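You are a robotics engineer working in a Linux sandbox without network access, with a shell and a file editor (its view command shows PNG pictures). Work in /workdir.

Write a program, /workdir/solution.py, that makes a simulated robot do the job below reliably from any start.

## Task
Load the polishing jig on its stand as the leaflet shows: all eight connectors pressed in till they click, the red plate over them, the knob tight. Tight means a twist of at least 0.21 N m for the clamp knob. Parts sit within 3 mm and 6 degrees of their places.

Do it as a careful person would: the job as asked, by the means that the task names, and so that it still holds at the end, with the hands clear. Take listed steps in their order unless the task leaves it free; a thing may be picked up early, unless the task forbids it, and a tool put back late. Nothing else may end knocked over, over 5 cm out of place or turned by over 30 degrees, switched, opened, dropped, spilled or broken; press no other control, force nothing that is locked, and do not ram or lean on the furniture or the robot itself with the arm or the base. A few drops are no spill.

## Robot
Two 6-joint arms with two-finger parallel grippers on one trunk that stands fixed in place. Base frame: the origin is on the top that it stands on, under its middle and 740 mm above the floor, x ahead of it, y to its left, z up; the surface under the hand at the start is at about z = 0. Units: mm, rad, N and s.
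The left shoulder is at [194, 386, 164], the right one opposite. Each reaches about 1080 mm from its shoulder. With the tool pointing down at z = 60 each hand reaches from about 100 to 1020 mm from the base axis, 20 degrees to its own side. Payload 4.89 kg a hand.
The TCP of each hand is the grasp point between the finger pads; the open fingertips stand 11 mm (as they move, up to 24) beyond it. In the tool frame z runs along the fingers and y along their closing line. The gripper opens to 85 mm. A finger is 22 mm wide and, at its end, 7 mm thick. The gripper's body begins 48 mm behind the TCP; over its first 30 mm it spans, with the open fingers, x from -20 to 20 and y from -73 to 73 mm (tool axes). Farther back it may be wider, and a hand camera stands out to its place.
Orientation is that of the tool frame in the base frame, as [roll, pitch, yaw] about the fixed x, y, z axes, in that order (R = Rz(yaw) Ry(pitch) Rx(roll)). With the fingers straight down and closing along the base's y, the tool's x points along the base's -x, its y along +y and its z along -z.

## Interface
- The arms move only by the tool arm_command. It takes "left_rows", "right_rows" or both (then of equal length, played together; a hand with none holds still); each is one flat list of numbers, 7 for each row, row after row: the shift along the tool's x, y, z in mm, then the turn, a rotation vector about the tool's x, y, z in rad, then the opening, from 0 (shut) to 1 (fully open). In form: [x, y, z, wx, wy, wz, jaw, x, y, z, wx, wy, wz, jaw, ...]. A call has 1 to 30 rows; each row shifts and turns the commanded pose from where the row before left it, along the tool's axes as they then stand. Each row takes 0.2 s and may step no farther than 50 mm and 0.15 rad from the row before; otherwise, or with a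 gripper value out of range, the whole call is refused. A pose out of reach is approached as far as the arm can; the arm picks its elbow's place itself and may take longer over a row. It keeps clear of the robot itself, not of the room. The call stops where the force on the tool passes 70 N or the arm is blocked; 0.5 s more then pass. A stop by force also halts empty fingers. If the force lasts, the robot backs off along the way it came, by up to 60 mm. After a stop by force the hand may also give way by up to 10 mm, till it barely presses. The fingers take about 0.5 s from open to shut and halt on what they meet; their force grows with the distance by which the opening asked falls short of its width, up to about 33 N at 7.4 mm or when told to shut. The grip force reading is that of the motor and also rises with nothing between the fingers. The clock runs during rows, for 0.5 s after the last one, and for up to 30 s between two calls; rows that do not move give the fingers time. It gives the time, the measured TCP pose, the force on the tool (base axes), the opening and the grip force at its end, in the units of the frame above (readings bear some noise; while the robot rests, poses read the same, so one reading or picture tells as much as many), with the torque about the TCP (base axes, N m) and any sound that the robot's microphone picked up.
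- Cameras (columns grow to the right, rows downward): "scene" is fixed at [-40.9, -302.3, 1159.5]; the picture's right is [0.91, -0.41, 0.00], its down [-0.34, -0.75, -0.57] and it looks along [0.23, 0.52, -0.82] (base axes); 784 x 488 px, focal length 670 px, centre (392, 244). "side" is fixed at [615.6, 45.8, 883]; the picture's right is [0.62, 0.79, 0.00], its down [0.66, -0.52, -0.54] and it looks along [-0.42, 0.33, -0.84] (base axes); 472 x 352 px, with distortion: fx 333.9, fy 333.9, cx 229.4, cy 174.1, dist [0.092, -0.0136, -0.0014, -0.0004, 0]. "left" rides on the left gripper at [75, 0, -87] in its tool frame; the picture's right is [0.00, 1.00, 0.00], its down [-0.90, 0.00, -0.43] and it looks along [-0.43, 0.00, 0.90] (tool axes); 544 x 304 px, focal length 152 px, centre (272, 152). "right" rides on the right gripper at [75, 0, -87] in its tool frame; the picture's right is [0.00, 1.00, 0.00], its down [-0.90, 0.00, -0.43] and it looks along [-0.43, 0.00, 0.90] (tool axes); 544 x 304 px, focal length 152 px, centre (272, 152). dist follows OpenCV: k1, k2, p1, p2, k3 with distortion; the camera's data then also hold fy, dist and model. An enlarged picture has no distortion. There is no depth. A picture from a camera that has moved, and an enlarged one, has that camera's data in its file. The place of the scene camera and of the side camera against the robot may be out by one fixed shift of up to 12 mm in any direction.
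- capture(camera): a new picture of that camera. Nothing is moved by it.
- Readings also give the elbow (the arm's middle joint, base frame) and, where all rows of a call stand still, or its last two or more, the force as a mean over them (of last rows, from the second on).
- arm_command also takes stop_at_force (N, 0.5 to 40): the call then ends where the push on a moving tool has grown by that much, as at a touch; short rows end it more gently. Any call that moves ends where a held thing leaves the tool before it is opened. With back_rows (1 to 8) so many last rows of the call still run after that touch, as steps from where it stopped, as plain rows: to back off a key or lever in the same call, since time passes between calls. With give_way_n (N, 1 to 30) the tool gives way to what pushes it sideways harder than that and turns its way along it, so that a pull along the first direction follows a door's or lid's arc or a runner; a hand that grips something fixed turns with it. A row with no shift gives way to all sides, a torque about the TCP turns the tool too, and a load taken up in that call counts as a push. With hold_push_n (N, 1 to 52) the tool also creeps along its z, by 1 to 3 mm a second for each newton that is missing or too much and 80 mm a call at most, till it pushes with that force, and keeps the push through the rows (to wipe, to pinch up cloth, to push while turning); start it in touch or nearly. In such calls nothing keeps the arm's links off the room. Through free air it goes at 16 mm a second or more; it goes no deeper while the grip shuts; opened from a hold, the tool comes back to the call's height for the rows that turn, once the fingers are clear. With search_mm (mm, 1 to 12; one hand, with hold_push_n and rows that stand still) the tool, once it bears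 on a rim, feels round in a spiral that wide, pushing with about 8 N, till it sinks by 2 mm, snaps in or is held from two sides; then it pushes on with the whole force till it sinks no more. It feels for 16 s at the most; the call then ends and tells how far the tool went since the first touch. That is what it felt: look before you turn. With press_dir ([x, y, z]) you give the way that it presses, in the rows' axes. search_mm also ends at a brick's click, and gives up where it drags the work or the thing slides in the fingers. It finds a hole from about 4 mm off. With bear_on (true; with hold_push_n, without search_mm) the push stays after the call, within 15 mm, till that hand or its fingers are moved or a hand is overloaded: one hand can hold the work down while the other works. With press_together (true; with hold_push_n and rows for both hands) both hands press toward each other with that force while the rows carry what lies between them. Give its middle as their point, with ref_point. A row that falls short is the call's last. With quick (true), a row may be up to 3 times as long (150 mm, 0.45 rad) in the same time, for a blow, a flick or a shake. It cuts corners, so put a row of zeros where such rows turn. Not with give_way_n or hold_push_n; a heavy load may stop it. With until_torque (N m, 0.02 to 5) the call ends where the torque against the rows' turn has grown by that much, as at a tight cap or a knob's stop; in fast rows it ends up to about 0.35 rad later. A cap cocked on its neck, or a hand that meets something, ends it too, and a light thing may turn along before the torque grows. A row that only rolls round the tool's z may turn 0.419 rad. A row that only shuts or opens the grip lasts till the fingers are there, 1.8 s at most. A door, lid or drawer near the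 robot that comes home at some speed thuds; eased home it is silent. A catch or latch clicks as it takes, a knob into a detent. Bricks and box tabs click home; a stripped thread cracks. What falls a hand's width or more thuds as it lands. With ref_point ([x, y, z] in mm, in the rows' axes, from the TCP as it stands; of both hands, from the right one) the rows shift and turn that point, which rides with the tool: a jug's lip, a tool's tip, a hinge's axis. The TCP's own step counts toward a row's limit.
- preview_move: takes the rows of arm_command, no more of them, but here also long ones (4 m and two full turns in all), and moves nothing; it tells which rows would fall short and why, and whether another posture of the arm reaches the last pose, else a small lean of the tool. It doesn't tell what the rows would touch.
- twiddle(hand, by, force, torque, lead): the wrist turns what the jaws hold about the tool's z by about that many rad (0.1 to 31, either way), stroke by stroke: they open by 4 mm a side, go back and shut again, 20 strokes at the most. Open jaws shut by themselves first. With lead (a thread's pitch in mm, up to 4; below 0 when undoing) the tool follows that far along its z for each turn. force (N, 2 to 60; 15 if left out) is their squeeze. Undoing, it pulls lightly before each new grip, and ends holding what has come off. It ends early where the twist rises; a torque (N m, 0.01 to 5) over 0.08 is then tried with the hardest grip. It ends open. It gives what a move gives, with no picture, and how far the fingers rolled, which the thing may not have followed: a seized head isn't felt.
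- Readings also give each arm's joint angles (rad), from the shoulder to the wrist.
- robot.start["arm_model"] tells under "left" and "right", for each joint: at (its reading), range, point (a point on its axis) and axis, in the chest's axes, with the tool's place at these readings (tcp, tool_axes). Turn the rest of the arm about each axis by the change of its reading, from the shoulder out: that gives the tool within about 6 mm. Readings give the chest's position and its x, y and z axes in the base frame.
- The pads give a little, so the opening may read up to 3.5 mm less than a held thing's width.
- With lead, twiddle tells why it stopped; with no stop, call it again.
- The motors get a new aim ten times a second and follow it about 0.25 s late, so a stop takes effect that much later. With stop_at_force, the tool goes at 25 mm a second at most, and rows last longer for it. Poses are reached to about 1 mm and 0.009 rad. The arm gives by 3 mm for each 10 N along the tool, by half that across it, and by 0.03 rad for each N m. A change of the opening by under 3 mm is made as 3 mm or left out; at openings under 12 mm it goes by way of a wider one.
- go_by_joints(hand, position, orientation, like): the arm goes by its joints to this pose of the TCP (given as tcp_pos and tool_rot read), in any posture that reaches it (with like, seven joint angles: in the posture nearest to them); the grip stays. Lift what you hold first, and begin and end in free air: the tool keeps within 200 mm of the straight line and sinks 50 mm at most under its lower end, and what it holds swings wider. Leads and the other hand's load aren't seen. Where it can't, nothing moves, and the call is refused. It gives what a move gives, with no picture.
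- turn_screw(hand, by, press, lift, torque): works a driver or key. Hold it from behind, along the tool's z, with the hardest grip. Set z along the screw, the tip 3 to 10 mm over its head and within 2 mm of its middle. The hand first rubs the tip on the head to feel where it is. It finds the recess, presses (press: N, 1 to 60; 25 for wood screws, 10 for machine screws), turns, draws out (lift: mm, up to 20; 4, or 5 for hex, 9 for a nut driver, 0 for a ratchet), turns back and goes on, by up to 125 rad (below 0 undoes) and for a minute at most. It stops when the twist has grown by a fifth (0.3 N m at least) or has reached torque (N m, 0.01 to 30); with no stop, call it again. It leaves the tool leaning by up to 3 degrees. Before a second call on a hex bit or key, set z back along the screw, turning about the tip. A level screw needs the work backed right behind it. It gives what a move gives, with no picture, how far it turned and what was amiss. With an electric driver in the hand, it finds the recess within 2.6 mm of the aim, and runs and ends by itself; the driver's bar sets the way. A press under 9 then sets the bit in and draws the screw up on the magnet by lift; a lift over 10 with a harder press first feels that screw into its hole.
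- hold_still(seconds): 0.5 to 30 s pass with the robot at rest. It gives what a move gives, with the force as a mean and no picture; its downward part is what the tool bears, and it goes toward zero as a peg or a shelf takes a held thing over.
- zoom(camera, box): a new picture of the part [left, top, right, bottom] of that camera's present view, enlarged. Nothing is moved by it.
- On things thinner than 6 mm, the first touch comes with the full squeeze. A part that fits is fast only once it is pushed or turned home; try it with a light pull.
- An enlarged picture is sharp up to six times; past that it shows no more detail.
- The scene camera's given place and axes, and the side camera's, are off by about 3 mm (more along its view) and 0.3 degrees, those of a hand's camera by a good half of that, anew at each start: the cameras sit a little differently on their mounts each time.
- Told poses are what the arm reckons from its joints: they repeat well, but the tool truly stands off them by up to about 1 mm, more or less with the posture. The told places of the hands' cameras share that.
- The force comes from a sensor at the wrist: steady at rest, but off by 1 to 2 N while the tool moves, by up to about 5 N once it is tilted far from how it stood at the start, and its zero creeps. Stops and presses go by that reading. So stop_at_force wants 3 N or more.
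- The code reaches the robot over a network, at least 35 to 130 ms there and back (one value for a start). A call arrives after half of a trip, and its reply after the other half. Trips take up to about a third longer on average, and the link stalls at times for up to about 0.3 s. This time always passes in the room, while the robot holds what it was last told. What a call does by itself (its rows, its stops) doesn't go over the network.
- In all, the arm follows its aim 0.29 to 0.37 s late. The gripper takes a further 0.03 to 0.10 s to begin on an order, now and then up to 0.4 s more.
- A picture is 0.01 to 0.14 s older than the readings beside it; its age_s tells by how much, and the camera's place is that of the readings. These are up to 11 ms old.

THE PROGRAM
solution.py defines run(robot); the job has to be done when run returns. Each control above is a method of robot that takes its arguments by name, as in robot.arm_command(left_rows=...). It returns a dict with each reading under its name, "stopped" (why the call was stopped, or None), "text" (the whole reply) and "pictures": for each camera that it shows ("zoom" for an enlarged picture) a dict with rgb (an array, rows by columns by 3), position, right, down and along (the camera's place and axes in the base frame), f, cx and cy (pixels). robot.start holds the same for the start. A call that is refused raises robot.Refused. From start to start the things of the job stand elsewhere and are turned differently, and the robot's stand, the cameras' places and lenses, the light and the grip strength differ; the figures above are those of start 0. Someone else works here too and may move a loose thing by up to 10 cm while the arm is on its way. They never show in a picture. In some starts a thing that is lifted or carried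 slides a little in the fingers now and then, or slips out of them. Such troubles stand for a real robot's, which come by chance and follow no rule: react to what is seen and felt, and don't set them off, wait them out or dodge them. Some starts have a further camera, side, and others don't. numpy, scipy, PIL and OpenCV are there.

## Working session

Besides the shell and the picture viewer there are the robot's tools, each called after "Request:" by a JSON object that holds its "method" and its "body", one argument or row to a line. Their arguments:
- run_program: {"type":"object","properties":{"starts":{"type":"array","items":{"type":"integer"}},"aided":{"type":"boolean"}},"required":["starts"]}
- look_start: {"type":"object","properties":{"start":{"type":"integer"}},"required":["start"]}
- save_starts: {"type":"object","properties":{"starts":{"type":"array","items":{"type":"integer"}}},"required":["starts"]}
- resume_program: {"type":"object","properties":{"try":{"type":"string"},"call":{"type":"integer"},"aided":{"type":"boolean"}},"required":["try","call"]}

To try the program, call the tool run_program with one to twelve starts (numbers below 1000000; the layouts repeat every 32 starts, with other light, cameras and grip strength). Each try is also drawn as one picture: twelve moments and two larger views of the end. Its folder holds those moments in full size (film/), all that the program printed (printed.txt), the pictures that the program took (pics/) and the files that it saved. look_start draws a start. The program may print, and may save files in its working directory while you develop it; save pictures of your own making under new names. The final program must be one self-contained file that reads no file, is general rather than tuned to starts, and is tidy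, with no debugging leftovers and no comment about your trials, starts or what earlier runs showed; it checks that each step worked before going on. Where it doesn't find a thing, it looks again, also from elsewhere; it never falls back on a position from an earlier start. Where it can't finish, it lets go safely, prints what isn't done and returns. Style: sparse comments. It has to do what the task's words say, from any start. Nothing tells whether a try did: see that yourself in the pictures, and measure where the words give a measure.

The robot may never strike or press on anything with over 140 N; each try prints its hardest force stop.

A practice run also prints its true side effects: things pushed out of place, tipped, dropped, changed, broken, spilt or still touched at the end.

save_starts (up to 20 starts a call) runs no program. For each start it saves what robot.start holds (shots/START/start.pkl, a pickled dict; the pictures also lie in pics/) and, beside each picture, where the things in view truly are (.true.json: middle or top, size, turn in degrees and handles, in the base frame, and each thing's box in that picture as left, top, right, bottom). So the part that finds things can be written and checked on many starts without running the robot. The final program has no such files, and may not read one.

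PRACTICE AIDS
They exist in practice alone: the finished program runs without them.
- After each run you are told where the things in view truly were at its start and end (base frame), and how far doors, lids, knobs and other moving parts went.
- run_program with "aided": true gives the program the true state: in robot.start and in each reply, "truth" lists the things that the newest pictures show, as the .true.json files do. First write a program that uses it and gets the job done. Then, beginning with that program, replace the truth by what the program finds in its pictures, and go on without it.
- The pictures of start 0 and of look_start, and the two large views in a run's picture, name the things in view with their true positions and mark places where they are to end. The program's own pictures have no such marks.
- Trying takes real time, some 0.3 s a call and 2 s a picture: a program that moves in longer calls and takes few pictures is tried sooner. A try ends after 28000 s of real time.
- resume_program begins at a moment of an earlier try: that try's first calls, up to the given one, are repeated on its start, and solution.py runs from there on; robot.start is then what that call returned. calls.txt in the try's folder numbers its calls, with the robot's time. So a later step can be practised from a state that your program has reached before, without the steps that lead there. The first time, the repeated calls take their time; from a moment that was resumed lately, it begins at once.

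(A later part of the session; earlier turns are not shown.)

```bash
cd /workdir && cat src/40_hand.py src/50_plan.py
```

```text
# ---------------------------------------------------------------- the gripper

FULL_OPENING = 85.0
CAMERA_MOUNT = pose([75, 0, -87.4], turn([0, -np.arcsin(0.4303), 0]) @ turn([0, 0, PI / 2]))
# The gripper's solids are outlines in the tool's y and z, drawn out along its x.
SIDEWAYS = pose([0, 0, 0], np.array([[0, 0, 1], [1, 0, 0], [0, 1, 0]]))


def fingertips(opening):
    """How far the fingertips stand beyond the TCP."""
    return np.sqrt(57.15 ** 2 - (opening / 2 - 4.9) ** 2) - 32.6


def slab(outline, low, high, colour=UNKNOWN):
    ring = cv2.convexHull(np.array(outline, np.float32))[:, 0].astype(float)
    return (*(np.c_[ring, np.full(len(ring), z)] for z in (low, high)), colour)


@lru_cache
def gripper(opening):
    y, z = opening / 2, fingertips(opening)
    knuckle = (62 + opening / 15, -61 - opening / 4)
    finger = [([(y, z), (y + 7, z), (y + 7, z - 37), (y, z - 37)], 11),
              ([(y + 7, z - 6), (y + 13, z - 6), (y + 13, z - 37), (y + 7, z - 37)], 7.5),
              ([(y + 1, z - 37), (y + 13, z - 37), (y + 27, z - 43), (y + 31, z - 52), (y + 1, z - 52)], 14),
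              ([(y + 30, z - 47), (y + 20, z - 52), (30, -90), knuckle, (knuckle[0], -92)], 14),
              ([(y + 2, z - 39), (y + 14, z - 39), (20, -80), (7, -80)], 18)]
    palm = slab([(-20, -46), (20, -46), (41, -72), (38, -90), (-38, -90), (-41, -72)], -20, 20)
    return Shape(palm, box(80, 200, -40, 40, UNKNOWN, (0, -185)), box(56, 55, 40, 100, UNKNOWN, (0, -102)),
                 *[slab(np.multiply(outline, [side, 1]), -half, half)
                   for outline, half in finger for side in (1, -1)])


def pad_faces(opening):
    """The finger pads as the camera sees them, with the closing line as the shape's z."""
    tip, inner = fingertips(opening), opening / 2
    arc = 5 * np.array([[1, 0], [0.87, 0.5], [0.5, 0.87], [0, 1]]) + [6, tip - 5]
    outline = [*arc, *arc * [-1, 1], (11, tip - 37), (-11, tip - 37)]
    return Shape(*[slab(outline, z, z + 6.5, DARK) for z in (inner, -inner - 6.5)],
                 *[box(22, 30, z, z + 24, UNKNOWN, (0, tip - 21)) for z in (inner + 6.5, -inner - 30.5)])


def clearance(tool, opening, things):
    """The least gap between the gripper and the things or the bench."""
    body, frame = gripper(opening), tool @ SIDEWAYS
    corners = apply(frame, body.corners)
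    least = corners[:, 2].min()
    for shape, T in things:
        if gap(T, tool) < 220:
            points = shape.skeleton[shape.skeleton @ T[2, :3] + T[2, 3] > corners[:, 2].min() - 5]
            if len(points):
                least = min(least, body.distance(apply(inv(frame) @ T, points)),
                            shape.distance(apply(inv(T), corners[corners[:, 2] < 95])))
    return least


# ---------------------------------------------------------------- one arm

WRIST_OFFSET, WRIST_LINK, TOOL_LENGTH, STRETCHED = 134.0, 100.0, 242.0, 817.0
GIVE = np.array([0.15, 0.15, 0.33])
HIGH = 320.0


class Hand:
    def __init__(self, robot, name):
        self.robot, self.name = robot, name
        model = robot.start["arm_model"][name]
        self.shoulder = np.array(model["point"][0]) + robot.start["chest position"]
        self.outward = np.sign(self.shoulder[1])
        self.lens = robot.start["pictures"][name]
        self.mount, self.calibration, self.camera_errors = CAMERA_MOUNT, 0.0, []
        self.sounds, self.holding = [], None
        self.read(robot.start)
        self.aim, self.jaw = self.tcp, FULL_OPENING

    def read(self, reply):
        rotation = Rotation.from_euler("xyz", reply[self.name + "_tool_rot"]).as_matrix()
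        self.tcp = pose(reply[self.name + "_tcp_pos"], rotation)
        self.force = np.array(reply.get(self.name + "_mean force", reply[self.name + "_force"]))
        self.torque = np.array(reply[self.name + "_ft_torque"])
        self.opening = reply[self.name + "_opening"]
        self.sounds += [str(reply["heard"])] if reply.get("heard") else []
        return reply

    # Reach

    def bearing(self, point):
        x, y = point[:2] - self.shoulder[:2]
        return wrap(np.arctan2(y, x) - self.outward * PI / 4) + self.outward * PI / 4

    def posture(self, T):
        """The wrist's distance and direction from the base, the arm's span and the last joint's angle."""
        wrist = T[:3, 3] - TOOL_LENGTH * T[:3, 2]
        radius = max(norm(wrist[:2] - self.shoulder[:2]), WRIST_OFFSET)
        out = np.sqrt(radius ** 2 - WRIST_OFFSET ** 2)
        azimuth = self.bearing(wrist) + self.outward * np.arcsin(WRIST_OFFSET / radius)
        ahead = np.array([np.cos(azimuth), np.sin(azimuth), 0])
        link = T[:3, 2] @ ahead * np.array([0, 0, 1]) - T[2, 2] * ahead
        link /= norm(link)
        span = np.hypot(out - WRIST_LINK * link @ ahead, wrist[2] - self.shoulder[2] - WRIST_LINK * link[2])
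        return out, azimuth, span, np.arctan2(link @ T[:3, 1], -link @ T[:3, 0])

    def strain(self, T):
        """How awkward a pose is for this arm; infinite where it is surely out of reach."""
        out, _, span, roll = self.posture(T)
        if out < 110 or span > STRETCHED - 6 or abs(roll) > 2.9:
            return np.inf
        cramped = 190 + 15 * np.cos(roll) + max(0, 75 - T[2, 3]) - out
        wrist = T[:2, 3] - TOOL_LENGTH * T[:2, 2]
        intruding = 290 - norm(wrist - self.shoulder[:2] * [1, -1])
        return norm(np.maximum(0, [cramped / 70, (span - 770) / 100, intruding / 120])) ** 2 + 0.01 * abs(roll)

    def route(self, A, B, keep_out=240.0, height=0.0):
        """Level waypoints from A to B that go round the base and keep the last joint in its range."""
        (yaw_a, lean_a), (yaw_b, lean_b) = angles_of(A), angles_of(B)
        (_, azimuth_a, _, roll_a), (_, azimuth_b, _, roll_b) = self.posture(A), self.posture(B)
        twist = azimuth_b - azimuth_a - roll_b + roll_a
        twist += wrap(yaw_b - yaw_a - twist)
        a, b = A[:2, 3] - self.shoulder[:2], B[:2, 3] - self.shoulder[:2]
        first, sweep = self.bearing(A[:3, 3]), self.bearing(B[:3, 3]) - self.bearing(A[:3, 3])
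        z = max(A[2, 3], B[2, 3], height)
        count = int(min(20, 1 + max(norm(a - b) / 60, abs(twist) / 0.4, abs(sweep) / 0.25)))
        path = [shifted(A, z=z - A[2, 3])]
        for t in np.arange(1, count) / count:
            point = a + t * (b - a)
            bearing = first + t * sweep if abs(sweep) > 2 else first + wrap(np.arctan2(*point[::-1]) - first)
            away = np.array([np.cos(bearing), np.sin(bearing)])
            T = downward(*self.shoulder[:2] + norm(point) * away, z,
                         yaw_a + bearing - first + t * (twist - sweep), lean_a + t * (lean_b - lean_a))
            radius = (T[:2, 3] - TOOL_LENGTH * T[:2, 2] - self.shoulder[:2]) @ away
            path.append(shifted(T, *away * (np.clip(radius, keep_out, 940 - z / 2) - radius)))
        return path + [shifted(B, z=z - B[2, 3]), B]

    def preview(self, path):
        rows = np.ravel(self.rows(path, 1e4, 1.5)).tolist()
        return self.robot.preview_move(**{self.name + "_rows": rows})["text"]

    def can_follow(self, path):
        return "short" not in self.preview(path)

    def way_to(self, B, then=()):
        """A route that the arm can follow to B and on through the further poses, or None."""
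        for keep_out, height in ((240, 0), (320, 0), (280, HIGH)):
            path = self.route(self.aim, B, keep_out, height)
            text = self.preview([*path, *then])
            if "short" not in text:
                return path
            note('    preview', self.name, B, len(path), text[:260])  # dbg
            if "no clear posture" in text:
                break
        return None

    def can_work(self, tool, part):
        """Whether the arm gets down to a pose from the travel height, with some play."""
        inward = self.shoulder[:2] - tool[:2, 3]
        play = 4 * inward / norm(inward)
        then = [shifted(tool, z=30), shifted(tool, *play, -5), shifted(tool, *-play)]
        return self.way_to(hover(tool, part), then) is not None

    # Moves

    def rows(self, path, step, swing):
        rows, last = [], self.aim
        for T in path:
            change, first = step_between(last, T), last
            n = int(max(norm(change[:3]) / step, norm(change[3:]) / swing)) + 1
            for i in range(1, n + 1):
                following = nudged(first, change * i / n)
                rows.append([*step_between(np.eye(4), inv(last) @ following), self.jaw / FULL_OPENING])
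                last = following
        return rows

    def play(self, path, step=40.0, swing=0.14, **options):
        """Commands the poses in turn, whatever the tool meets; False if the call was stopped."""
        rows = self.rows(path, step, swing)
        for i in range(0, len(rows), 30):
            flat = np.ravel(rows[i:i + 30]).tolist()
            if self.read(self.robot.arm_command(**{self.name + "_rows": flat}, **options))["stopped"]:
                self.aim = self.tcp
                return False
        self.aim = path[-1]
        return True

    def move(self, *path, **options):
        """Goes through the poses in free air; False if it didn't arrive."""
        self.play(path, **options)
        miss = step_between(path[-1], self.tcp)
        arrived = norm(miss[:3]) < 2.5 and norm(miss[3:]) < 0.03
        self.aim = nudged(path[-1], 0.4 * miss) if arrived else self.tcp
        self.check_hold()
        return arrived

    def check_hold(self):
        if self.holding and self.opening < self.holding - 4:
            self.holding = None
            raise Setback("it slipped out of the fingers")

    def go(self, B):
        path = self.way_to(B)
        if path is None:
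            raise Setback(f"the {self.name} arm can't get to its place")
        if not self.move(*path) and not (gap(self.tcp, B) < 10 and self.move(B)):
            nearest = np.argmin([norm(step_between(T, self.tcp)[:3]) for T in path])
            self.move(path[max(0, nearest - 1)], step=15)
            raise Setback(f"the {self.name} arm was held up")

    def rise(self, height, step=25.0):
        self.move(shifted(self.aim, z=max(0, height - self.aim[2, 3])), step=step)

    def keep_off(self, track):
        """Draws back from the other arm's track, swinging no farther than needed: the shoulder sweeps wide."""
        def room(point):
            return norm(track - point, axis=1).min()

        if room(self.tcp[:2, 3]) < 340 or self.tcp[2, 3] < HIGH - 40:
            for bearing in self.outward * np.array([-0.45, 0, 0.45, 0.9, 1.4]):
                point = self.shoulder[:2] + 300 * np.array([np.cos(bearing), np.sin(bearing)])
                if room(point) > 360:
                    break
            self.rise(HIGH)
            self.go(downward(*point, HIGH, bearing + PI))

    def grip(self, opening):
        self.jaw, self.holding = float(opening), None
        self.play([self.aim])

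    def rest(self):
        self.read(self.robot.hold_still(seconds=0.5))

    def press(self, goal, force, lead=3.0):
        """Lowers the tool to goal, giving way sideways, till it clicks or pushes with that force.

        Gives the pose that it came to.
        """
        give = self.tcp[:3, :3] * GIVE @ self.tcp[:3, :3].T
        zero, stalls, aside, sink = self.force, 0, np.zeros(2), 0.0
        start = shifted(goal, z=self.tcp[2, 3] - goal[2, 3])
        self.sounds = []
        for _ in range(40):
            load, height = self.force - zero, self.tcp[2, 3]
            if self.sounds or stalls == 2 or height < goal[2, 3] - 4:
                break
            aside += 0.12 * (load[:2] - np.clip(load[:2], -0.8, 0.8))
            sink += np.clip((force - load[2]) * give[2, 2], -lead, lead)
            self.play([shifted(start, *aside - max(0, load[2]) * give[:2, 2], -sink)], step=3.1)
            stuck = self.tcp[2, 3] > height - 0.3 and self.force[2] - zero[2] > 0.85 * force
            stalls = stalls + 1 if stuck else 0
        reached = pose(self.tcp[:3, 3], goal[:3, :3])
        self.play([reached], step=4)
        return reached

    # Pictures

    def look(self, points=None):
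        """A picture from the hand, enlarged to the given points if any."""
        self.rest()
        if points is None:
            picture = self.robot.capture(camera=self.name)["pictures"][self.name]
        else:
            whole = View(self.lens, self.tcp @ self.mount)
            pixels = np.clip(whole.project(points), 0, whole.size)
            share = (np.ptp(pixels, axis=0) + 8) / whole.size
            half = whole.size / 2 * np.clip(share.max(), 1 / 6, 1)
            middle = np.clip((pixels.min(0) + pixels.max(0)) / 2, half, whole.size - half)
            crop = [int(round(v)) for v in (*(middle - half), *(middle + half))]
            picture = self.robot.zoom(camera=self.name, box=crop)["pictures"]["zoom"]
        # The camera's told pose is steadier than the tool's, but off it by a fixed amount.
        told = told_frame(picture)
        self.camera_errors.append(step_between(told, self.tcp @ CAMERA_MOUNT))
        self.tcp = nudged(told, np.median(self.camera_errors, 0)) @ inv(CAMERA_MOUNT)
        return View(picture, self.tcp @ self.mount, [(gripper(round(self.opening)), self.tcp @ SIDEWAYS)])

    def calibrate(self):
        """Finds how the camera sits on the hand from where it sees the open fingers."""
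        self.grip(FULL_OPENING)
        view = self.look(apply(self.tcp, [[11, 54, 18], [11, -54, -20], [-11, 0, 0]]))
        view.blind = []
        pads, T = pad_faces(self.opening), self.tcp @ pose([0, 0, 0], turn([PI / 2, 0, 0]))
        loose = (3, 3, 3, 0, 0, 0)
        tries = [fit([view], pads, shifted(T, z=z), (), 6, 0, loose) for z in (-4, -2, 0, 2, 4)]
        best = fit([view], pads, max(tries, key=lambda f: f.score).T, (), 0, 0, loose)
        if best.score > max(0.6, self.calibration):
            self.calibration = best.score
            self.mount = pose(-apply(inv(self.tcp), best.T[:3, 3])) @ self.mount


# ---------------------------------------------------------------- choosing how to hold a part

TRAVEL = 106.0
LEANS = np.array([0, 0.1, -0.1, 0.2, -0.2, 0.3, -0.3, 0.4, -0.4, 0.5, -0.5, 0.65, -0.65])


@dataclass
class Grip:
    """A part is pinched at a height on its axis, that deep in the pads, with the pads above lowest."""
    shape: Shape
    width: int
    slack: int
    height: float
    depth: float
    lowest: float
    turns: int
    symmetry: int

    def tool(self, i, lean):
        height = max(self.height, self.lowest + self.depth * np.cos(lean) + 11 * abs(np.sin(lean)))
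        pinch = downward(0, 0, height, i * 2 * PI / self.turns, lean)
        return pinch @ pose([0, 0, self.depth - fingertips(self.width)])


GRIPS = dict(jig=Grip(jig_with(()), 18, 10, 27, 7, 11, 24, 2),
             connector=Grip(CONNECTOR, 9, 5, 23, 6, 12.5, 4, 2),
             plate=Grip(PLATE, 28, 10, 16, 8, 7.5, 24, 8),
             knob=Grip(KNOB, 30, 10, 14, 8.5, 4, 24, 24))


def hover(tool, part):
    return shifted(tool, z=TRAVEL - part[2, 3])


class Site:
    """A pose of a part among other things, and what each way to hold it there costs each hand."""

    def __init__(self, bench, grip, T, things, key=None):
        self.grip, self.T, self.key = grip, T, key
        self.cost = {hand: np.full((grip.turns, len(LEANS)), np.inf) for hand in bench.hands}
        for i, n in np.ndindex(grip.turns, len(LEANS)):
            tool = self.tool(i, n)
            strains = [hand.strain(tool) + hand.strain(hover(tool, T)) / 2 for hand in bench.hands]
            if min(strains) == np.inf:
                continue
            room = min(clearance(tool, grip.width, things),
                       clearance(tool, grip.width + grip.slack, [*things, (grip.shape, T)]))
            if room > 0.5:
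                common = abs(LEANS[n]) / 2 + 0.08 * max(0, 3 - room) + bench.crowding(tool)
                for hand, strain in zip(bench.hands, strains):
                    self.cost[hand][i, n] = common + strain

    def tool(self, i, n):
        return self.T @ self.grip.tool(i, LEANS[n])

    def least(self):
        return min(cost.min() for cost in self.cost.values())


@dataclass
class Plan:
    """grasp is the tool's pose on the part, spin the part's turn from its target's pose."""
    hand: Hand
    source: Site
    target: Site
    grasp: np.ndarray
    spin: np.ndarray


def cheapest(hand, sources, targets):
    """(cost, source, its turn, target, its turn, lean) of the best way from a source to a target."""
    best = (np.inf,)
    for a, b in product(sources, targets):
        i, j = np.indices((a.grip.turns,) * 2)
        alike = (i - j) * a.grip.symmetry % a.grip.turns == 0
        costs = np.where(alike[..., None], a.cost[hand][:, None] + b.cost[hand], np.inf)
        if costs.min() < best[0]:
            i, j, n = np.unravel_index(costs.argmin(), costs.shape)
            best = (costs.min(), a, i, b, j, n)
    return best
```

```bash
cd /workdir && cat src/60_bench.py src/70_job.py
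```

```text
# ---------------------------------------------------------------- what is known of the bench

BENCH_LOW, BENCH_HIGH, BENCH_CELL = (-80, -640), (640, 960), 5
BENCH = plan_grid(BENCH_LOW, BENCH_HIGH, BENCH_CELL)
BULK = np.array([[75, 0, -100, 35], [0, 0, -70, 65], [0, 0, -160, 50], [0, 0, -242, 65]])
FLAT = (3, 3, 1, 0, 0, 0.3)


class Bench:
    def __init__(self, robot):
        self.robot = robot
        self.hands = [Hand(robot, "left"), Hand(robot, "right")]
        self.active = None
        self.where = {}
        self.sockets, self.ports = EIGHT, ()
        self.bare = np.zeros(BENCH.shape[:2], bool)
        self.room = np.zeros(BENCH.shape[:2])

    def shape(self, name):
        if name == "jig":
            return jig_with(self.ports)
        return holder_with(self.sockets) if name == "holder" else PARTS[name].shape

    def things(self, *but):
        return [(self.shape(name), T) for name, T in self.where.items() if name not in but]

    def use(self, hand, *places):
        """Makes room for a hand to work at the places."""
        track = np.vstack([np.linspace(hand.shoulder[:2], T[:2, 3], 12) for T in (hand.tcp, *places)])
        next(other for other in self.hands if other is not hand).keep_off(track)
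        self.active = hand

    def note_bare(self, view):
        layer, covered = flatten(view, view.maps["mat"], BENCH, 0)
        self.bare |= covered & (layer > 0.6)
        self.map_room()
        return view

    def map_room(self):
        free = self.bare.copy()
        for name, T in self.where.items():
            free |= norm(BENCH - T[:2, 3], axis=2) < PARTS[name].radius + 10
        free = cv2.medianBlur(free.astype(np.uint8), 5)
        self.room = BENCH_CELL * (distance_transform_edt(free) - distance_transform_edt(1 - free))

    def room_at(self, points):
        """How far the points lie inside the ground on which nothing unknown stands."""
        i, j = np.rint((points[..., :2] - BENCH_LOW) / BENCH_CELL).astype(int).T
        return self.room[np.clip(j, 0, len(self.room) - 1), np.clip(i, 0, self.room.shape[1] - 1)]

    def crowding(self, tool):
        """How deep the hand's bulk reaches in over unknown things, such as the leaflets."""
        points = apply(tool, BULK[:, :3])
        feared = np.minimum(300, 3 * (BULK[:, 3] - self.room_at(points)))
        return max(0, (feared - points[:, 2]).max()) / 800

    def scene(self):
        return self.note_bare(View(self.robot.capture(camera="scene")["pictures"]["scene"]))

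    def overlook(self, T, hands=None):
        """Brings a hand high over a place, its camera facing it; None if neither can."""
        options = []
        for hand, swing, beyond in product(hands or self.hands, (0, 1.2, -1.2), (40, -40, 120)):
            reach = gap(T, pose(hand.shoulder))
            radius, bearing = np.clip(reach + beyond, 290, 760), hand.bearing(T[:3, 3])
            x, y = hand.shoulder[:2] + radius * np.array([np.cos(bearing), np.sin(bearing)])
            tool = downward(x, y, HIGH - 20, bearing + PI + swing)
            cost = gap(tool @ CAMERA_MOUNT, T) + reach / 5 + 100 * (hand is not self.active)
            options.append((cost, hand, tool))
        for _, hand, tool in sorted(options, key=lambda option: option[0])[:12]:
            self.use(hand, tool)
            if hand.way_to(tool):
                hand.go(tool)
                if hand.calibration < 0.9:
                    hand.calibrate()
                return hand
        return None

    def outlooks(self):
        """Ever more wide pictures: from the fixed camera, then from the hands."""
        yield self.scene()
        for y in (400, 0, -300, 750):
            if hand := self.overlook(upright(280, y, 0)):
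                hand.grip(FULL_OPENING)
                yield self.note_bare(hand.look())
                yield self.scene()

    def match(self, view, name, T, reach=5.0, swing=0.1):
        loose = FLAT if name != "knob" else (3, 3, 0, 0, 0, 0)
        found = fit([view], self.shape(name), T, self.things(name), reach, swing * (name != "knob"), loose)
        found.score *= min(1, found.count / 40)
        note('  match', name, getattr(view, 'n', ''), found)  # dbg
        return found

    def close_look(self, hand, name, T):
        corners = apply(T, self.shape(name).corners)
        return hand.look(np.vstack([corners + [6, 6, 0], corners - [6, 6, 0]]))

    def inspect(self, name, guess):
        """Looks for a part from above a guess at its place."""
        part, hand = PARTS[name], self.overlook(guess)
        if hand is None:
            return None
        wide = self.note_bare(hand.look())
        for _, T in spot(wide, part, guess[:2, 3] - 70, guess[:2, 3] + 70, 2):
            if self.taken(name, T):
                continue
            view = self.close_look(hand, name, T)
            T = next((T for _, T in spot(view, part, T[:2, 3] - 15, T[:2, 3] + 15, 1)), T)
            yaws = (0, -PI / 12, PI / 12) if name == "plate" else (0,)
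            found = max((self.match(view, name, T @ upright(0, 0, 0, yaw), 6, 0.14) for yaw in yaws),
                        key=lambda f: f.score)
            if found.score > 0.55:
                return found.T
        return None

    def taken(self, name, T):
        return any(gap(T, other) < min(PARTS[key].radius, 55) for key, other in self.where.items() if key != name)

    def find(self, name):
        known = self.where.pop(name, None)
        T = None if known is None else self.inspect(name, known)
        for view in self.outlooks() if T is None else ():
            guesses = [g for score, g in spot(view, PARTS[name], (-20, -520), (560, 900), 6)
                       if score > 0.15 and not self.taken(name, g)]
            T = next((T for g in guesses[:3] if (T := self.inspect(name, g)) is not None), None)
            if T is not None:
                break
        if T is None:
            raise Failed(f"the {name} can't be found")
        if known is not None and abs(wrap(yaw_of(T) - yaw_of(known))) > PI / 2:
            T = T @ upright(0, 0, 0, PI)
        self.where[name] = T
        self.map_room()
        note('FOUND', name, T)  # dbg

    def confirm(self, hand, name):
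        """Measures a part anew from where the hand is; False if it isn't where it was."""
        found = self.match(self.close_look(hand, name, self.where[name]), name, self.where[name], 4, 0.05)
        if found.score > 0.65:
            self.where[name] = found.T
        return found.score > 0.65

    def plan(self, sources, targets):
        """The cheapest way from a source to a target that the arm confirms it can go, or None."""
        confirmed = set()
        for _ in range(200):
            ways = [(cheapest(hand, sources, targets), hand) for hand in self.hands]
            way, hand = min(ways, key=lambda w: w[0][0] + 0.25 * (w[1] is not self.active))
            if way[0] == np.inf:
                return None
            _, a, i, b, j, n = way
            self.use(hand, a.T, b.T)
            for site, k in ((b, j), (a, i)):
                if (hand, site, k, n) not in confirmed and not hand.can_work(site.tool(k, n), site.T):
                    site.cost[hand][k, n] = np.inf
                    site.cost[hand][:, n] += 0.03
                    site.cost[hand] += 0.02
                    note('  out of reach', hand.name, site.key, k, LEANS[n], np.array(hand.posture(site.tool(k, n))))  # dbg
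                    break
                confirmed.add((hand, site, k, n))
            else:
                note('PLAN', hand.name, a.key, i, '->', b.key, j, 'lean', LEANS[n], 'cost', a.cost[hand][i, n], b.cost[hand][j, n])  # dbg
                spin = upright(0, 0, 0, (j - i) * 2 * PI / a.grip.turns)
                return Plan(hand, a, b, a.grip.tool(i, LEANS[n]), spin)
        return None


# ---------------------------------------------------------------- the job

FEELERS = np.vstack([[0, 0], circle(0.9, 6), circle(1.8, 10, 0.3)])
KNOB_ENTRY, THREAD = 7.0, 7.2
TIGHT_ENOUGH, TIGHT = 0.26, 0.35


class Job(Bench):
    def pick(self, plan, T):
        """Takes the part at T up to the travel height; gives its pose in the hand."""
        hand, grip = plan.hand, plan.source.grip
        tool = T @ plan.grasp
        hand.grip(grip.width + grip.slack + 2)
        hand.move(hover(tool, T))
        if not (hand.move(shifted(tool, z=4), step=5, stop_at_force=8) and hand.move(tool)):
            raise Setback("the fingers met something on the way down")
        hand.grip(0)
        hand.rest()
        held = inv(hand.tcp) @ T
        held[1, 3] = 0
        note('  gripped', hand.opening, held)  # dbg
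        if abs(hand.opening - grip.width + 0.5) > 2:
            self.let_go(hand, grip)
            raise Setback("the fingers missed it")
        hand.aim, hand.holding = hand.tcp, hand.opening
        hand.move(shifted(hand.aim, z=12), step=4)
        hand.move(hover(tool, T), step=20)
        return held

    def let_go(self, hand, grip):
        hand.grip(grip.width + grip.slack)
        hand.move(shifted(hand.aim, z=25), step=8)
        hand.rise(150)

    def in_hand(self, hand, name, held):
        """The held part's pose in the hand as the camera shows it now."""
        shape = GRIPS[name].shape
        corners = apply(hand.aim @ held, shape.corners)
        view = hand.look(np.vstack([corners + 6, corners - 6]))
        hand.check_hold()
        loose = (2, 2, 1, 0.05, 0.05, 0.1) if name in ("jig", "plate") else (2, 2, 0.5, 0.02, 0.02, 0)
        found = fit([view], shape, hand.tcp @ held, self.things(), 3, 0.05 * (name in ("jig", "plate")), loose)
        note('  in hand', name, view.n, step_between(held, inv(hand.tcp) @ found.T) * [1, 1, 1, 57.3, 57.3, 57.3], found.score, found.count, 'true', true_held(hand, name, held))  # dbg
        seen = inv(hand.tcp) @ found.T
        if name == "connector":
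            seen = pose(seen[:3, 3] * [1, 0, 1], held[:3, :3])
        return seen if found.score > 0.55 and found.count > 30 else held

    def feel_in(self, hand, goal, entry, force):
        """Lowers a held part into its seat, trying round about where it stands on the rim."""
        hand.move(shifted(goal, z=entry + 6), step=5, stop_at_force=6)
        for x, y in FEELERS:
            hand.move(shifted(goal, x, y, entry + 2.5), step=3)
            reached = hand.press(shifted(goal, x, y), force)
            note('  pressed', x, y, 'left', step_between(goal, reached)[:3], hand.sounds)  # dbg
            if reached[2, 3] < goal[2, 3] + entry - 3:
                return reached
        raise Failed("it doesn't go into its place")

    def carry(self, name, seat, base):
        """Brings a part over its seat, a pose in the frame of base; gives the hand and its goal."""
        grip = GRIPS[name]
        self.find(name)
        source = Site(self, grip, self.where[name], self.things(name))
        target = Site(self, grip, self.where[base] @ seat, self.things(name))
        plan = self.plan([source], [target])
        if plan is None:
            raise Failed(f"neither arm can bring the {name} to its place")
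        hand = plan.hand
        self.prepare(hand, target.T)
        hand.go(hover(target.T @ plan.spin @ plan.grasp, target.T))
        self.confirm(hand, base)
        hand.go(hover(source.T @ plan.grasp, source.T))
        if not self.confirm(hand, name):
            raise Setback(f"the {name} has moved")
        held = self.pick(plan, self.where[name])
        del self.where[name]
        self.in_hand(hand, name, held)  # dbg
        place = self.where[base] @ seat @ plan.spin
        hand.go(hover(place @ inv(held), place))
        return hand, place, self.in_hand(hand, name, held)

    def prepare(self, hand, near):
        if not hand.calibration:
            self.overlook(near, [hand])

    def set_down(self, name, seat, base, entry):
        hand, place, held = self.carry(name, seat, base)
        self.feel_in(hand, place @ inv(held), entry, 9)
        self.let_go(hand, GRIPS[name])
        self.where[name] = place
        if not self.confirm(hand, name):
            raise Failed(f"the {name} isn't in its place")

    def load_jig(self):
        self.set_down("jig", pose([0, 0, STAND_FLOOR]), "stand", STAND_TOP - STAND_FLOOR)

    def load_plate(self):
        self.set_down("plate", pose([0, 0, POST_TOP]), "jig", STUD_TOP - POST_TOP)

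    def load_connector(self):
        if "holder" not in self.where:
            self.find("holder")
        grip, holder, jig = GRIPS["connector"], self.where["holder"], self.where["jig"]
        sources = [Site(self, grip, holder @ pose([*SOCKETS[k], SOCKET_FLOOR]),
                        [*self.things("holder"), (holder_with(without(self.sockets, k)), holder)], k)
                   for k in self.sockets]
        targets = [Site(self, grip, jig @ pose([*PORTS[k], PORT_FLOOR]), self.things(), k)
                   for k in EIGHT if k not in self.ports]
        targets.sort(key=lambda site: -site.least())
        plan = next((plan for target in targets if (plan := self.plan(sources, [target]))), None)
        if plan is None:
            raise Failed("neither arm can bring a connector to a free port")
        hand, socket, port = plan.hand, plan.source.key, plan.target.key
        self.prepare(hand, holder)
        hand.go(hover(plan.source.T @ plan.grasp, plan.source.T))
        if not self.confirm(hand, "holder"):
            self.find("holder")
            raise Setback("the holder has moved")
        held = self.pick(plan, self.where["holder"] @ pose([*SOCKETS[socket], SOCKET_FLOOR]))
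        self.sockets = without(self.sockets, socket)
        self.in_hand(hand, "connector", held)  # dbg
        seat = pose([*PORTS[port], PORT_FLOOR]) @ plan.spin
        hand.go(hover(jig @ seat @ inv(held), jig @ seat))
        self.confirm(hand, "jig")
        held = self.in_hand(hand, "connector", held)
        goal = self.where["jig"] @ seat @ inv(held)
        reached = self.feel_in(hand, goal, PORT_TOP - PORT_FLOOR, 14)
        if "snap" not in hand.sounds:
            reached = hand.press(shifted(reached, z=goal[2, 3] - reached[2, 3]), 45)
            note('  pressed on', step_between(goal, reached)[:3], hand.sounds)  # dbg
        if "snap" not in hand.sounds:
            raise Failed("a connector doesn't click")
        self.let_go(hand, grip)
        self.ports = tuple(sorted({*self.ports, port}))

    def load_knob(self):
        hand, place, held = self.carry("knob", pose([0, 0, STUD_TOP - KNOB_ENTRY]), "jig")
        start = self.feel_in(hand, place @ inv(held), KNOB_ENTRY, 5)
        self.tighten(hand, start, pose((start @ held)[:3, 3]))
        self.let_go(hand, GRIPS["knob"])

    def stroke_range(self, hand, at):
        """The widest span of turns about the stud, from and to, that the arm can make."""
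        def free(angle):
            tool = at(angle, -THREAD)
            return hand.strain(tool) < hand.strain(at(0)) + 0.6 and clearance(tool, 39, self.things()) > 0.5

        steps = 0.15 * np.arange(1, 20)
        back, on = (np.cumprod([free(side * a) for a in steps]).sum() for side in (-1, 1))
        while back + on >= 2:
            if back + on <= 20:
                path = [at(a, -THREAD) for a in 0.15 * np.r_[np.linspace(0, on, 9), np.linspace(on, -back, 15)]]
                if hand.can_follow(path):
                    return -0.15 * back, 0.15 * on
            back, on = (back - 1, on) if back > on else (back, on - 1)
        raise Failed("the arm has no room to turn the knob")

    def tighten(self, hand, start, axis):
        def at(angle, z=0.0):
            return axis @ upright(0, 0, z, -angle) @ inv(axis) @ start

        def arc(a, b):
            return [at(angle, sunk) for angle in np.linspace(a, b, int(abs(b - a) / 0.14) + 2)[1:]]

        def angle_now():
            return middle + wrap(angles_of(start)[0] - angles_of(hand.tcp)[0] - middle)

        def twist():
            return np.mean([hand.rest() or hand.torque[2] + np.cross(hand.tcp[:3, 3] - axis[:3, 3], hand.force)[2] / 1000
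                            for _ in range(3)])

        first, last = self.stroke_range(hand, at)
        note('  strokes', first, last)  # dbg
        middle, turned, sunk, angle, firm = (first + last) / 2, 0.0, 0.0, 0.0, 0
        for _ in range(150):
            free = not firm and (last - angle < 0.1 or hand.play(arc(angle, last), swing=0.145, until_torque=0.12))
            turned += angle_now() - angle
            sunk = -min(THREAD, PITCH * turned / (2 * PI))
            hand.grip(39)
            hand.move(*arc(angle_now(), first), swing=0.145)
            angle = first
            if free:
                if turned > 2 * PI * (THREAD / PITCH + 4):
                    raise Failed("the knob doesn't get tight")
                hand.grip(0)
                continue
            zero = twist()
            hand.grip(0)
            twists = [0.0]
            while max(twists) < TIGHT and angle < last and (max(twists) > 0.1 or angle < first + 1.2):
                angle += 0.08
                hand.play([at(angle, sunk)])
                twists.append(twist() - zero)
                note('  twist', turned, angle - first, twists[-1], hand.force)  # dbg
            turned += angle - first
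            firm += sum(t > TIGHT_ENOUGH for t in twists)
            if max(twists) >= TIGHT or firm >= 6:
                undo_test(hand, at, angle, sunk, twist, zero)  # dbg
                return
        raise Failed("the knob doesn't get tight")

    def attempt(self, step):
        for _ in range(5):
            try:
                checkpoint(self, step.__name__)  # dbg
                return step()
            except Setback as setback:
                reason = setback
                note('SETBACK', step.__name__, str(reason))  # dbg
                self.active.rise(200)
                if 'slipped' in str(reason): slipped(self, step)  # dbg
        raise reason

    def work(self):
        for hand in self.hands:
            hand.rise(HIGH)
        self.find("stand")
        for step in (self.load_jig, *[self.load_connector] * 8, self.load_plate, self.load_knob):
            self.attempt(step)


def without(keys, key):
    return tuple(k for k in keys if k != key)


def run(robot):
    job = Job(robot)
    try:
        job.work()
    except Failed as reason:
        print("Not done:", reason)
```

```bash
cd /workdir && cat build.sh tools/dbg.py tools/lib.py tools/mkshim.py exp2.py tools/lg; cat tools/t_plan.py; ls runs | tail -30
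```

```text
#!/bin/bash
# build.sh [final]
cd /workdir
if [ "$1" = final ]; then cat src/*.py | grep -v '# dbg$' > solution.py; else cat src/*.py tools/dbg.py $1 > solution.py; fi
python3 -m py_compile solution.py


import pickle as _pk, time as _time
np.set_printoptions(suppress=True, linewidth=200, precision=2)
SHOTS = []
_T0 = _time.time()
def _fmt(x):
    if isinstance(x, Fit): return f"{_fmt(x.T)} sc {x.score:.2f} n {x.count}"
    if isinstance(x, np.ndarray) and x.shape == (4, 4): return f"[{x[0,3]:.1f} {x[1,3]:.1f} {x[2,3]:.1f} y{np.degrees(yaw_of(x)):.1f} t{np.degrees(tilt_of(x)):.1f}]"
    if isinstance(x, np.ndarray) and x.ndim == 1: return '[' + ' '.join(f'{v:.2f}' if abs(v) < 10 else f'{v:.1f}' for v in x) + ']'
    return round(float(x), 2) if isinstance(x, (float, np.floating)) else x
def note(*a):
    with open('log.txt', 'a') as f: print(*map(_fmt, a), file=f)
_look = Hand.look
def _look2(self, *a, **k):
    v = _look(self, *a, **k)
    d = dict(rgb=v.rgb, f=v.f, cx=v.centre[0], cy=v.centre[1], frame=v.frame, tcp=self.tcp, w=self.opening, hand=self.name, t=self.time, mount=self.mount)
    with open('shots.pkl', 'ab') as f: _pk.dump(d, f)
    SHOTS.append(1); v.n = len(SHOTS) - 1
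    return v
Hand.look = _look2
_read = Hand.read
def _read2(self, r):
    _read(self, r); self.time = r['time']
    extra = {k[:40]: (v[:150].replace('stopped in ', '').replace('the force on the tool changed by as much as was asked; the commanded pose now lies', 'FORCE')[:110] if isinstance(v, str) else v) for k, v in r.items() if not k.startswith(('hardest', 'stops so', 'left_', 'right_', 'chest', 'stopped in', 'left j', 'right j')) and k not in ('text', 'time', 'pictures', 'truth', 'arm_model') and v}
    note('!' if extra else '.', r['time'], self.name[0], self.tcp[:3, 3], 'f', self.force, 'tq', self.torque, 'w', self.opening, extra or '')
    return r
Hand.read = _read2
_cal = Hand.calibrate
def _cal2(self):
    _cal(self); note('CAL', self.name, self.calibration, self.mount[:3, 3] - CAMERA_MOUNT[:3, 3])
Hand.calibrate = _cal2
_run = run
def run(robot):
    try: _run(robot)
    finally: note('REAL', _time.time() - _T0)
TRUTH = [[]]
_TN = dict(jig='eight-port jig', plate='hold-down plate', knob='clamp knob', connector='unpolished connector')
_MID = dict(jig=34.5, plate=11, knob=10, connector=27.5)
class _Spy:
    def __init__(s, r): s.r = r; s.start = r.start; s.Refused = r.Refused
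    def __getattr__(s, k):
        f = getattr(s.r, k)
        def g(**kw):
            out = f(**kw)
            if k in ('zoom', 'capture') and 'truth' in out: TRUTH[0] = out['truth']
            return out
        return g
def true_held(hand, name, held):
    L = TRUTH[0]['things'] if isinstance(TRUTH[0], dict) else TRUTH[0]
    p = apply(hand.tcp @ held, [0, 0, _MID[name]])
    L = [t for t in L if t['name'] == _TN[name]]
    if not L: return ''
    t = min(L, key=lambda t: norm(t['centre'] - p))
    return f"{_fmt((t['centre'] - p) @ hand.tcp[:3, :3])} yaw {wrap(t['yaw'] - np.degrees(yaw_of(hand.tcp @ held)), 180):.0f} tilt {t.get('tilt')}"
def checkpoint(job, label):
    t = max(h.time for h in job.hands)
    note('STEP', label, t)
    st = dict(job={k: v for k, v in vars(job).items() if k not in ('robot', 'hands', 'active', 'room')}, active=job.active and job.active.name, time=t, label=label)
    for h in job.hands: st[h.name] = {k: getattr(h, k) for k in ('mount', 'calibration', 'camera_errors', 'jaw', 'holding', 'aim')}
    start = {**job.robot.start, 'pictures': {k: {**v, 'rgb': v['rgb'][:0]} for k, v in job.robot.start['pictures'].items()}}
    with open('states.pkl', 'ab') as f: _pk.dump((start, st), f)
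def slipped(job, step):
    h = job.active; h.grip(85); h.look(); h.rise(300); h.look(); job.scene()
    note('TRUTH', [(t['name'][-9:], t['centre'], t['yaw'], t.get('tilt')) for t in (TRUTH[0]['things'] if isinstance(TRUTH[0], dict) else TRUTH[0])])
    checkpoint(job, 'slipped')
    if step.__name__ == 'load_connector': raise Failed('connector slipped')
_run2 = run
def run(robot): _run2(_Spy(robot))
def undo_test(*a): pass
import sys,pickle,glob,json,time,os; sys.path.insert(0,'/workdir/tools')
for _f in sorted(glob.glob('/workdir/src/*.py')): exec(compile(open(_f).read(),_f,'exec'))
from geo import tile
np.set_printoptions(suppress=True,linewidth=200,precision=2)
NAMES={'eight-port jig':'jig','hold-down plate':'plate','clamp knob':'knob','connector holder':'holder'}
def truth(s):
    T={};con=set();leaf=set()
    for f in glob.glob(f'/workdir/shots/{s}/pics/*.true.json'):
        for t in json.load(open(f))['things']:
            if t['name'] in NAMES: T[NAMES[t['name']]]=(*t['centre'][:2],t['yaw'])
            if t['name']=='unpolished connector': con.add((*t['centre'][:2],t['yaw']))
    if 'holder' not in T and len(con)==8: T['holder']=tuple(np.mean(list(con),0))
    return T
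def draw(v,shape,T,others=(),sc=1,im=None):
    e=Edges(v,shape,T,others,.8); im=cv2.resize(v.rgb,None,fx=sc,fy=sc) if im is None else im
    if not len(e.points): return im
    o,c=e.peaks()
    for p,k,oo in zip(e.pixels,c,o): cv2.circle(im,tuple(np.round((p*sc-.5)*8).astype(int)),6,(255,255,0) if k and abs(oo)<1.2 else (255,0,255),-1,cv2.LINE_AA,3)
    return im
def shots(run):
    out=[]
    with open(glob.glob(f'/workdir/runs/{run}*')[0]+'/shots.pkl','rb') as f:
        while True:
            try: out.append(pickle.load(f))
            except EOFError: return out
def sview(c): return View(c,c['frame'])
def note(*a): pass
"""mkshim.py START [state.pkl]: writes shim.py for resume_program"""
import sys,pickle,base64,zlib
def write(start,state,body):
    start=dict(start); start['pictures']={k:{**v,'rgb':v['rgb'][:0]} for k,v in start['pictures'].items()}
    for k,v in start['pictures'].items(): v['shape']=(304,544,3)
    blob=base64.b64encode(zlib.compress(pickle.dumps((start,state),protocol=4))).decode()
    open('/workdir/shim.py','w').write(f'''

def run(robot):
    import base64, zlib
    start, state = _pk.loads(zlib.decompress(base64.b64decode("{blob}")))
    for v in start['pictures'].values(): v['rgb'] = np.zeros(v['shape'], np.uint8)
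    class P:
        Refused = robot.Refused
        def __getattr__(s, k): return getattr(robot, k)
    p = P(); p.start = start
    job = Job(p)
    for k, v in state['job'].items(): setattr(job, k, v)
    job.map_room()
    now = robot.hold_still(seconds=0.5)
    for h in job.hands:
        h.read(now); h.aim = h.tcp
        for k, v in state[h.name].items(): setattr(h, k, v)
    job.active = next((h for h in job.hands if h.name == state['active']), None)
    try:
        {body}
    except Failed as e: print('Not done:', e)
    finally: note('REAL', _time.time() - _T0)
''')


def undo_test(hand, at, angle, sunk, twist, zero):
    for k in range(1, 14):
        hand.play([at(angle - .05 * k, sunk)]); note('  undo', -.05 * k, twist() - zero, hand.force)
#!/bin/bash
# lg RUN: the log without readings and routine lines
grep -v '^\. ' /workdir/runs/$1*/log.txt | grep -v "FOUND\|preview\|out of reach\|STEP\|{'heard': 'snap'}\|twist\|undo" | cut -c1-${2:-150}
import sys; sys.path.insert(0,'/workdir/tools')
from lib import *
st=pickle.load(open('/workdir/out/stands.pkl','rb'))
class R: pass
Hand.can_work=lambda *a:True; Hand.keep_off=lambda *a:None
for s in map(int,sys.argv[1:]) if sys.argv[1:] else range(32):
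    r=R(); r.start=pickle.load(open(f'/workdir/shots/{s}/start.pkl','rb')); T=truth(s); t=time.time()
    j=Job(r); j.room[:]=200
    j.where['stand']=upright(*st[s][:2],0,3*PI/4 if s in(4,14,17) else PI/2)
    for k,v in T.items(): j.where[k]=upright(*v[:2],0,np.radians(v[2]))
    out=[]
    def show(p): 
        if p is None: return 'NONE'
        c=cheapest(p.hand,[p.source],[p.target]); return f"{p.hand.name[0]}{'' if p.target.key is None else p.target.key}:{LEANS[c[-1]]:+.1f}/{c[0]:.2f}"
    def carry(name,seat,base):
        g=GRIPS[name]; B=j.where[base]@seat
        p=j.plan([Site(j,g,j.where[name],j.things(name))],[Site(j,g,B,j.things(name))]); j.where[name]=B; out.append(name[0].upper()+show(p))
    carry('jig',pose([0,0,22]),'stand')
    j.ports=EIGHT if os.environ.get('NC') else ()
    for _ in range(8-len(j.ports)):
        grip,holder,jig=GRIPS['connector'],j.where['holder'],j.where['jig']
        sources=[Site(j,grip,holder@pose([*SOCKETS[k],SOCKET_FLOOR]),[*j.things('holder'),(holder_with(without(j.sockets,k)),holder)],k) for k in j.sockets]
        targets=[Site(j,grip,jig@pose([*PORTS[k],PORT_FLOOR]),j.things(),k) for k in EIGHT if k not in j.ports]
        targets.sort(key=lambda x:-x.least())
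        p=next((p for x in targets if (p:=j.plan(sources,[x]))),None); out.append(show(p))
        if p is None: break
        j.sockets=without(j.sockets,p.source.key); j.ports=tuple(sorted({*j.ports,p.target.key}))
    carry('plate',pose([0,0,33]),'jig'); carry('knob',pose([0,0,63.5]),'jig')
    print(s,*out,round(time.time()-t),flush=True)
003_start16
004_start3
005_start3
006_start3
007_start3
008_start3
009_start1
010_start1
011_start1
012_start1
013_start1
014_start1
015_start11
015_start14
015_start18
015_start3
015_start7
015_start9
016_start0
016_start12
016_start17
016_start20
016_start22
016_start26
016_start28
016_start3
016_start30
016_start4
016_start7
016_start9
```

```bash
cd /workdir && for s in 20 28 30; do echo == $s; grep -v '^\. ' runs/016_start$s/log.txt | grep -E 'twist|undo|strokes' | tail -24 | cut -c1-170; done
```

```text
== 20
  twist 39.84 2.24 0.19 [-3.67 2.53 0.13]
  twist 39.84 2.32 0.23 [-3.27 2.47 0.80]
  twist 39.84 2.4 0.12 [-2.60 2.22 0.20]
  twist 39.84 2.48 0.07 [-2.73 2.79 0.22]
  twist 39.84 2.56 0.29 [-1.87 2.31 0.46]
  twist 39.84 2.64 0.24 [-3.66 3.49 0.86]
  twist 39.84 2.72 0.22 [-2.12 3.27 0.93]
  twist 39.84 2.8 0.21 [-1.72 3.06 0.31]
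  twist 39.84 2.88 0.19 [-2.39 2.60 0.00]
  twist 39.84 2.96 0.1 [-1.73 2.61 0.20]
  twist 39.84 3.04 0.16 [-2.19 3.57 0.63]
  undo -0.05 -0.27 [-3.84 4.09 1.04]
  undo -0.1 -0.23 [-0.11 1.98 0.26]
  undo -0.15 -0.2 [0.79 3.61 0.13]
  undo -0.2 -0.21 [3.29 3.71 0.23]
  undo -0.25 -0.21 [1.99 3.63 0.25]
  undo -0.3 -0.2 [-0.51 3.83 0.26]
  undo -0.35 -0.15 [0.22 2.65 0.70]
  undo -0.4 -0.18 [-0.68 3.88 0.34]
  undo -0.45 -0.12 [-0.17 3.75 0.52]
  undo -0.5 -0.07 [-0.42 2.52 0.43]
  undo -0.55 -0.19 [-0.38 4.81 0.10]
  undo -0.6 -0.26 [-0.41 5.15 0.81]
  undo -0.65 -0.26 [-2.20 4.43 0.43]
== 28
  twist 36.52 0.72 0.03 [0.45 0.45 0.61]
  twist 36.52 0.8 0.04 [0.81 1.19 1.13]
  twist 36.52 0.88 0.03 [1.40 1.10 0.31]
  twist 36.52 0.96 0.06 [1.86 -0.07 -0.10]
  twist 36.52 1.04 0.05 [0.51 0.40 0.55]
  twist 36.52 1.12 0.07 [1.76 0.39 0.36]
  twist 36.52 1.2 0.12 [1.95 0.22 0.42]
  twist 36.52 1.28 0.19 [0.92 0.12 0.01]
  twist 36.52 1.36 0.28 [1.72 -0.44 -0.07]
  twist 36.52 1.44 0.29 [2.14 0.55 0.03]
  twist 36.52 1.52 0.36 [2.55 0.57 0.30]
  undo -0.05 -0.12 [2.59 1.24 -0.17]
  undo -0.1 -0.25 [-0.39 -0.31 0.06]
  undo -0.15 -0.14 [-0.83 0.25 0.53]
  undo -0.2 -0.13 [-0.65 0.01 0.68]
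  undo -0.25 -0.11 [-0.27 0.13 0.79]
  undo -0.3 -0.11 [-0.77 0.40 0.31]
  undo -0.35 -0.07 [-1.47 0.02 0.07]
  undo -0.4 -0.07 [-0.56 0.34 -0.17]
  undo -0.45 0.01 [-1.14 0.30 0.10]
  undo -0.5 -0.03 [-0.61 0.29 0.83]
  undo -0.55 -0.02 [-0.78 0.03 0.25]
  undo -0.6 -0.02 [-1.75 -0.09 -0.08]
  undo -0.65 -0.02 [-0.47 0.66 0.49]
== 30
  twist 37.66 0.48 0.17 [1.30 0.11 0.06]
  twist 37.66 0.56 0.29 [0.94 0.08 0.05]
  twist 37.66 0.64 0.28 [0.00 1.80 -0.43]
  twist 37.66 0.72 0.29 [0.19 -0.05 -0.49]
  twist 37.66 0.8 0.25 [-0.01 0.33 -0.21]
  twist 37.66 0.88 0.18 [0.89 0.21 -0.25]
  twist 37.66 0.96 0.1 [0.83 0.12 -0.25]
  twist 37.66 1.04 0.05 [0.34 0.33 -0.29]
  twist 37.66 1.12 0.15 [1.35 0.10 -0.50]
  twist 37.66 1.2 0.34 [1.36 0.23 -0.39]
  twist 37.66 1.28 0.36 [1.07 -0.08 -0.25]
  undo -0.05 0.0 [0.16 0.20 -0.20]
  undo -0.1 0.04 [0.37 0.34 0.38]
  undo -0.15 -0.05 [0.35 0.31 0.64]
  undo -0.2 -0.19 [-0.51 0.62 0.49]
  undo -0.25 -0.21 [0.51 0.92 0.41]
  undo -0.3 -0.13 [-0.85 1.29 -0.07]
  undo -0.35 -0.19 [-2.13 4.09 0.03]
  undo -0.4 -0.19 [-2.30 0.86 2.66]
  undo -0.45 -0.13 [-2.22 3.78 0.19]
  undo -0.5 -0.06 [-0.69 0.75 -0.05]
  undo -0.55 -0.04 [-2.03 0.51 2.59]
  undo -0.6 -0.03 [-1.72 0.56 2.93]
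  undo -0.65 -0.02 [-1.04 0.10 -0.02]
```

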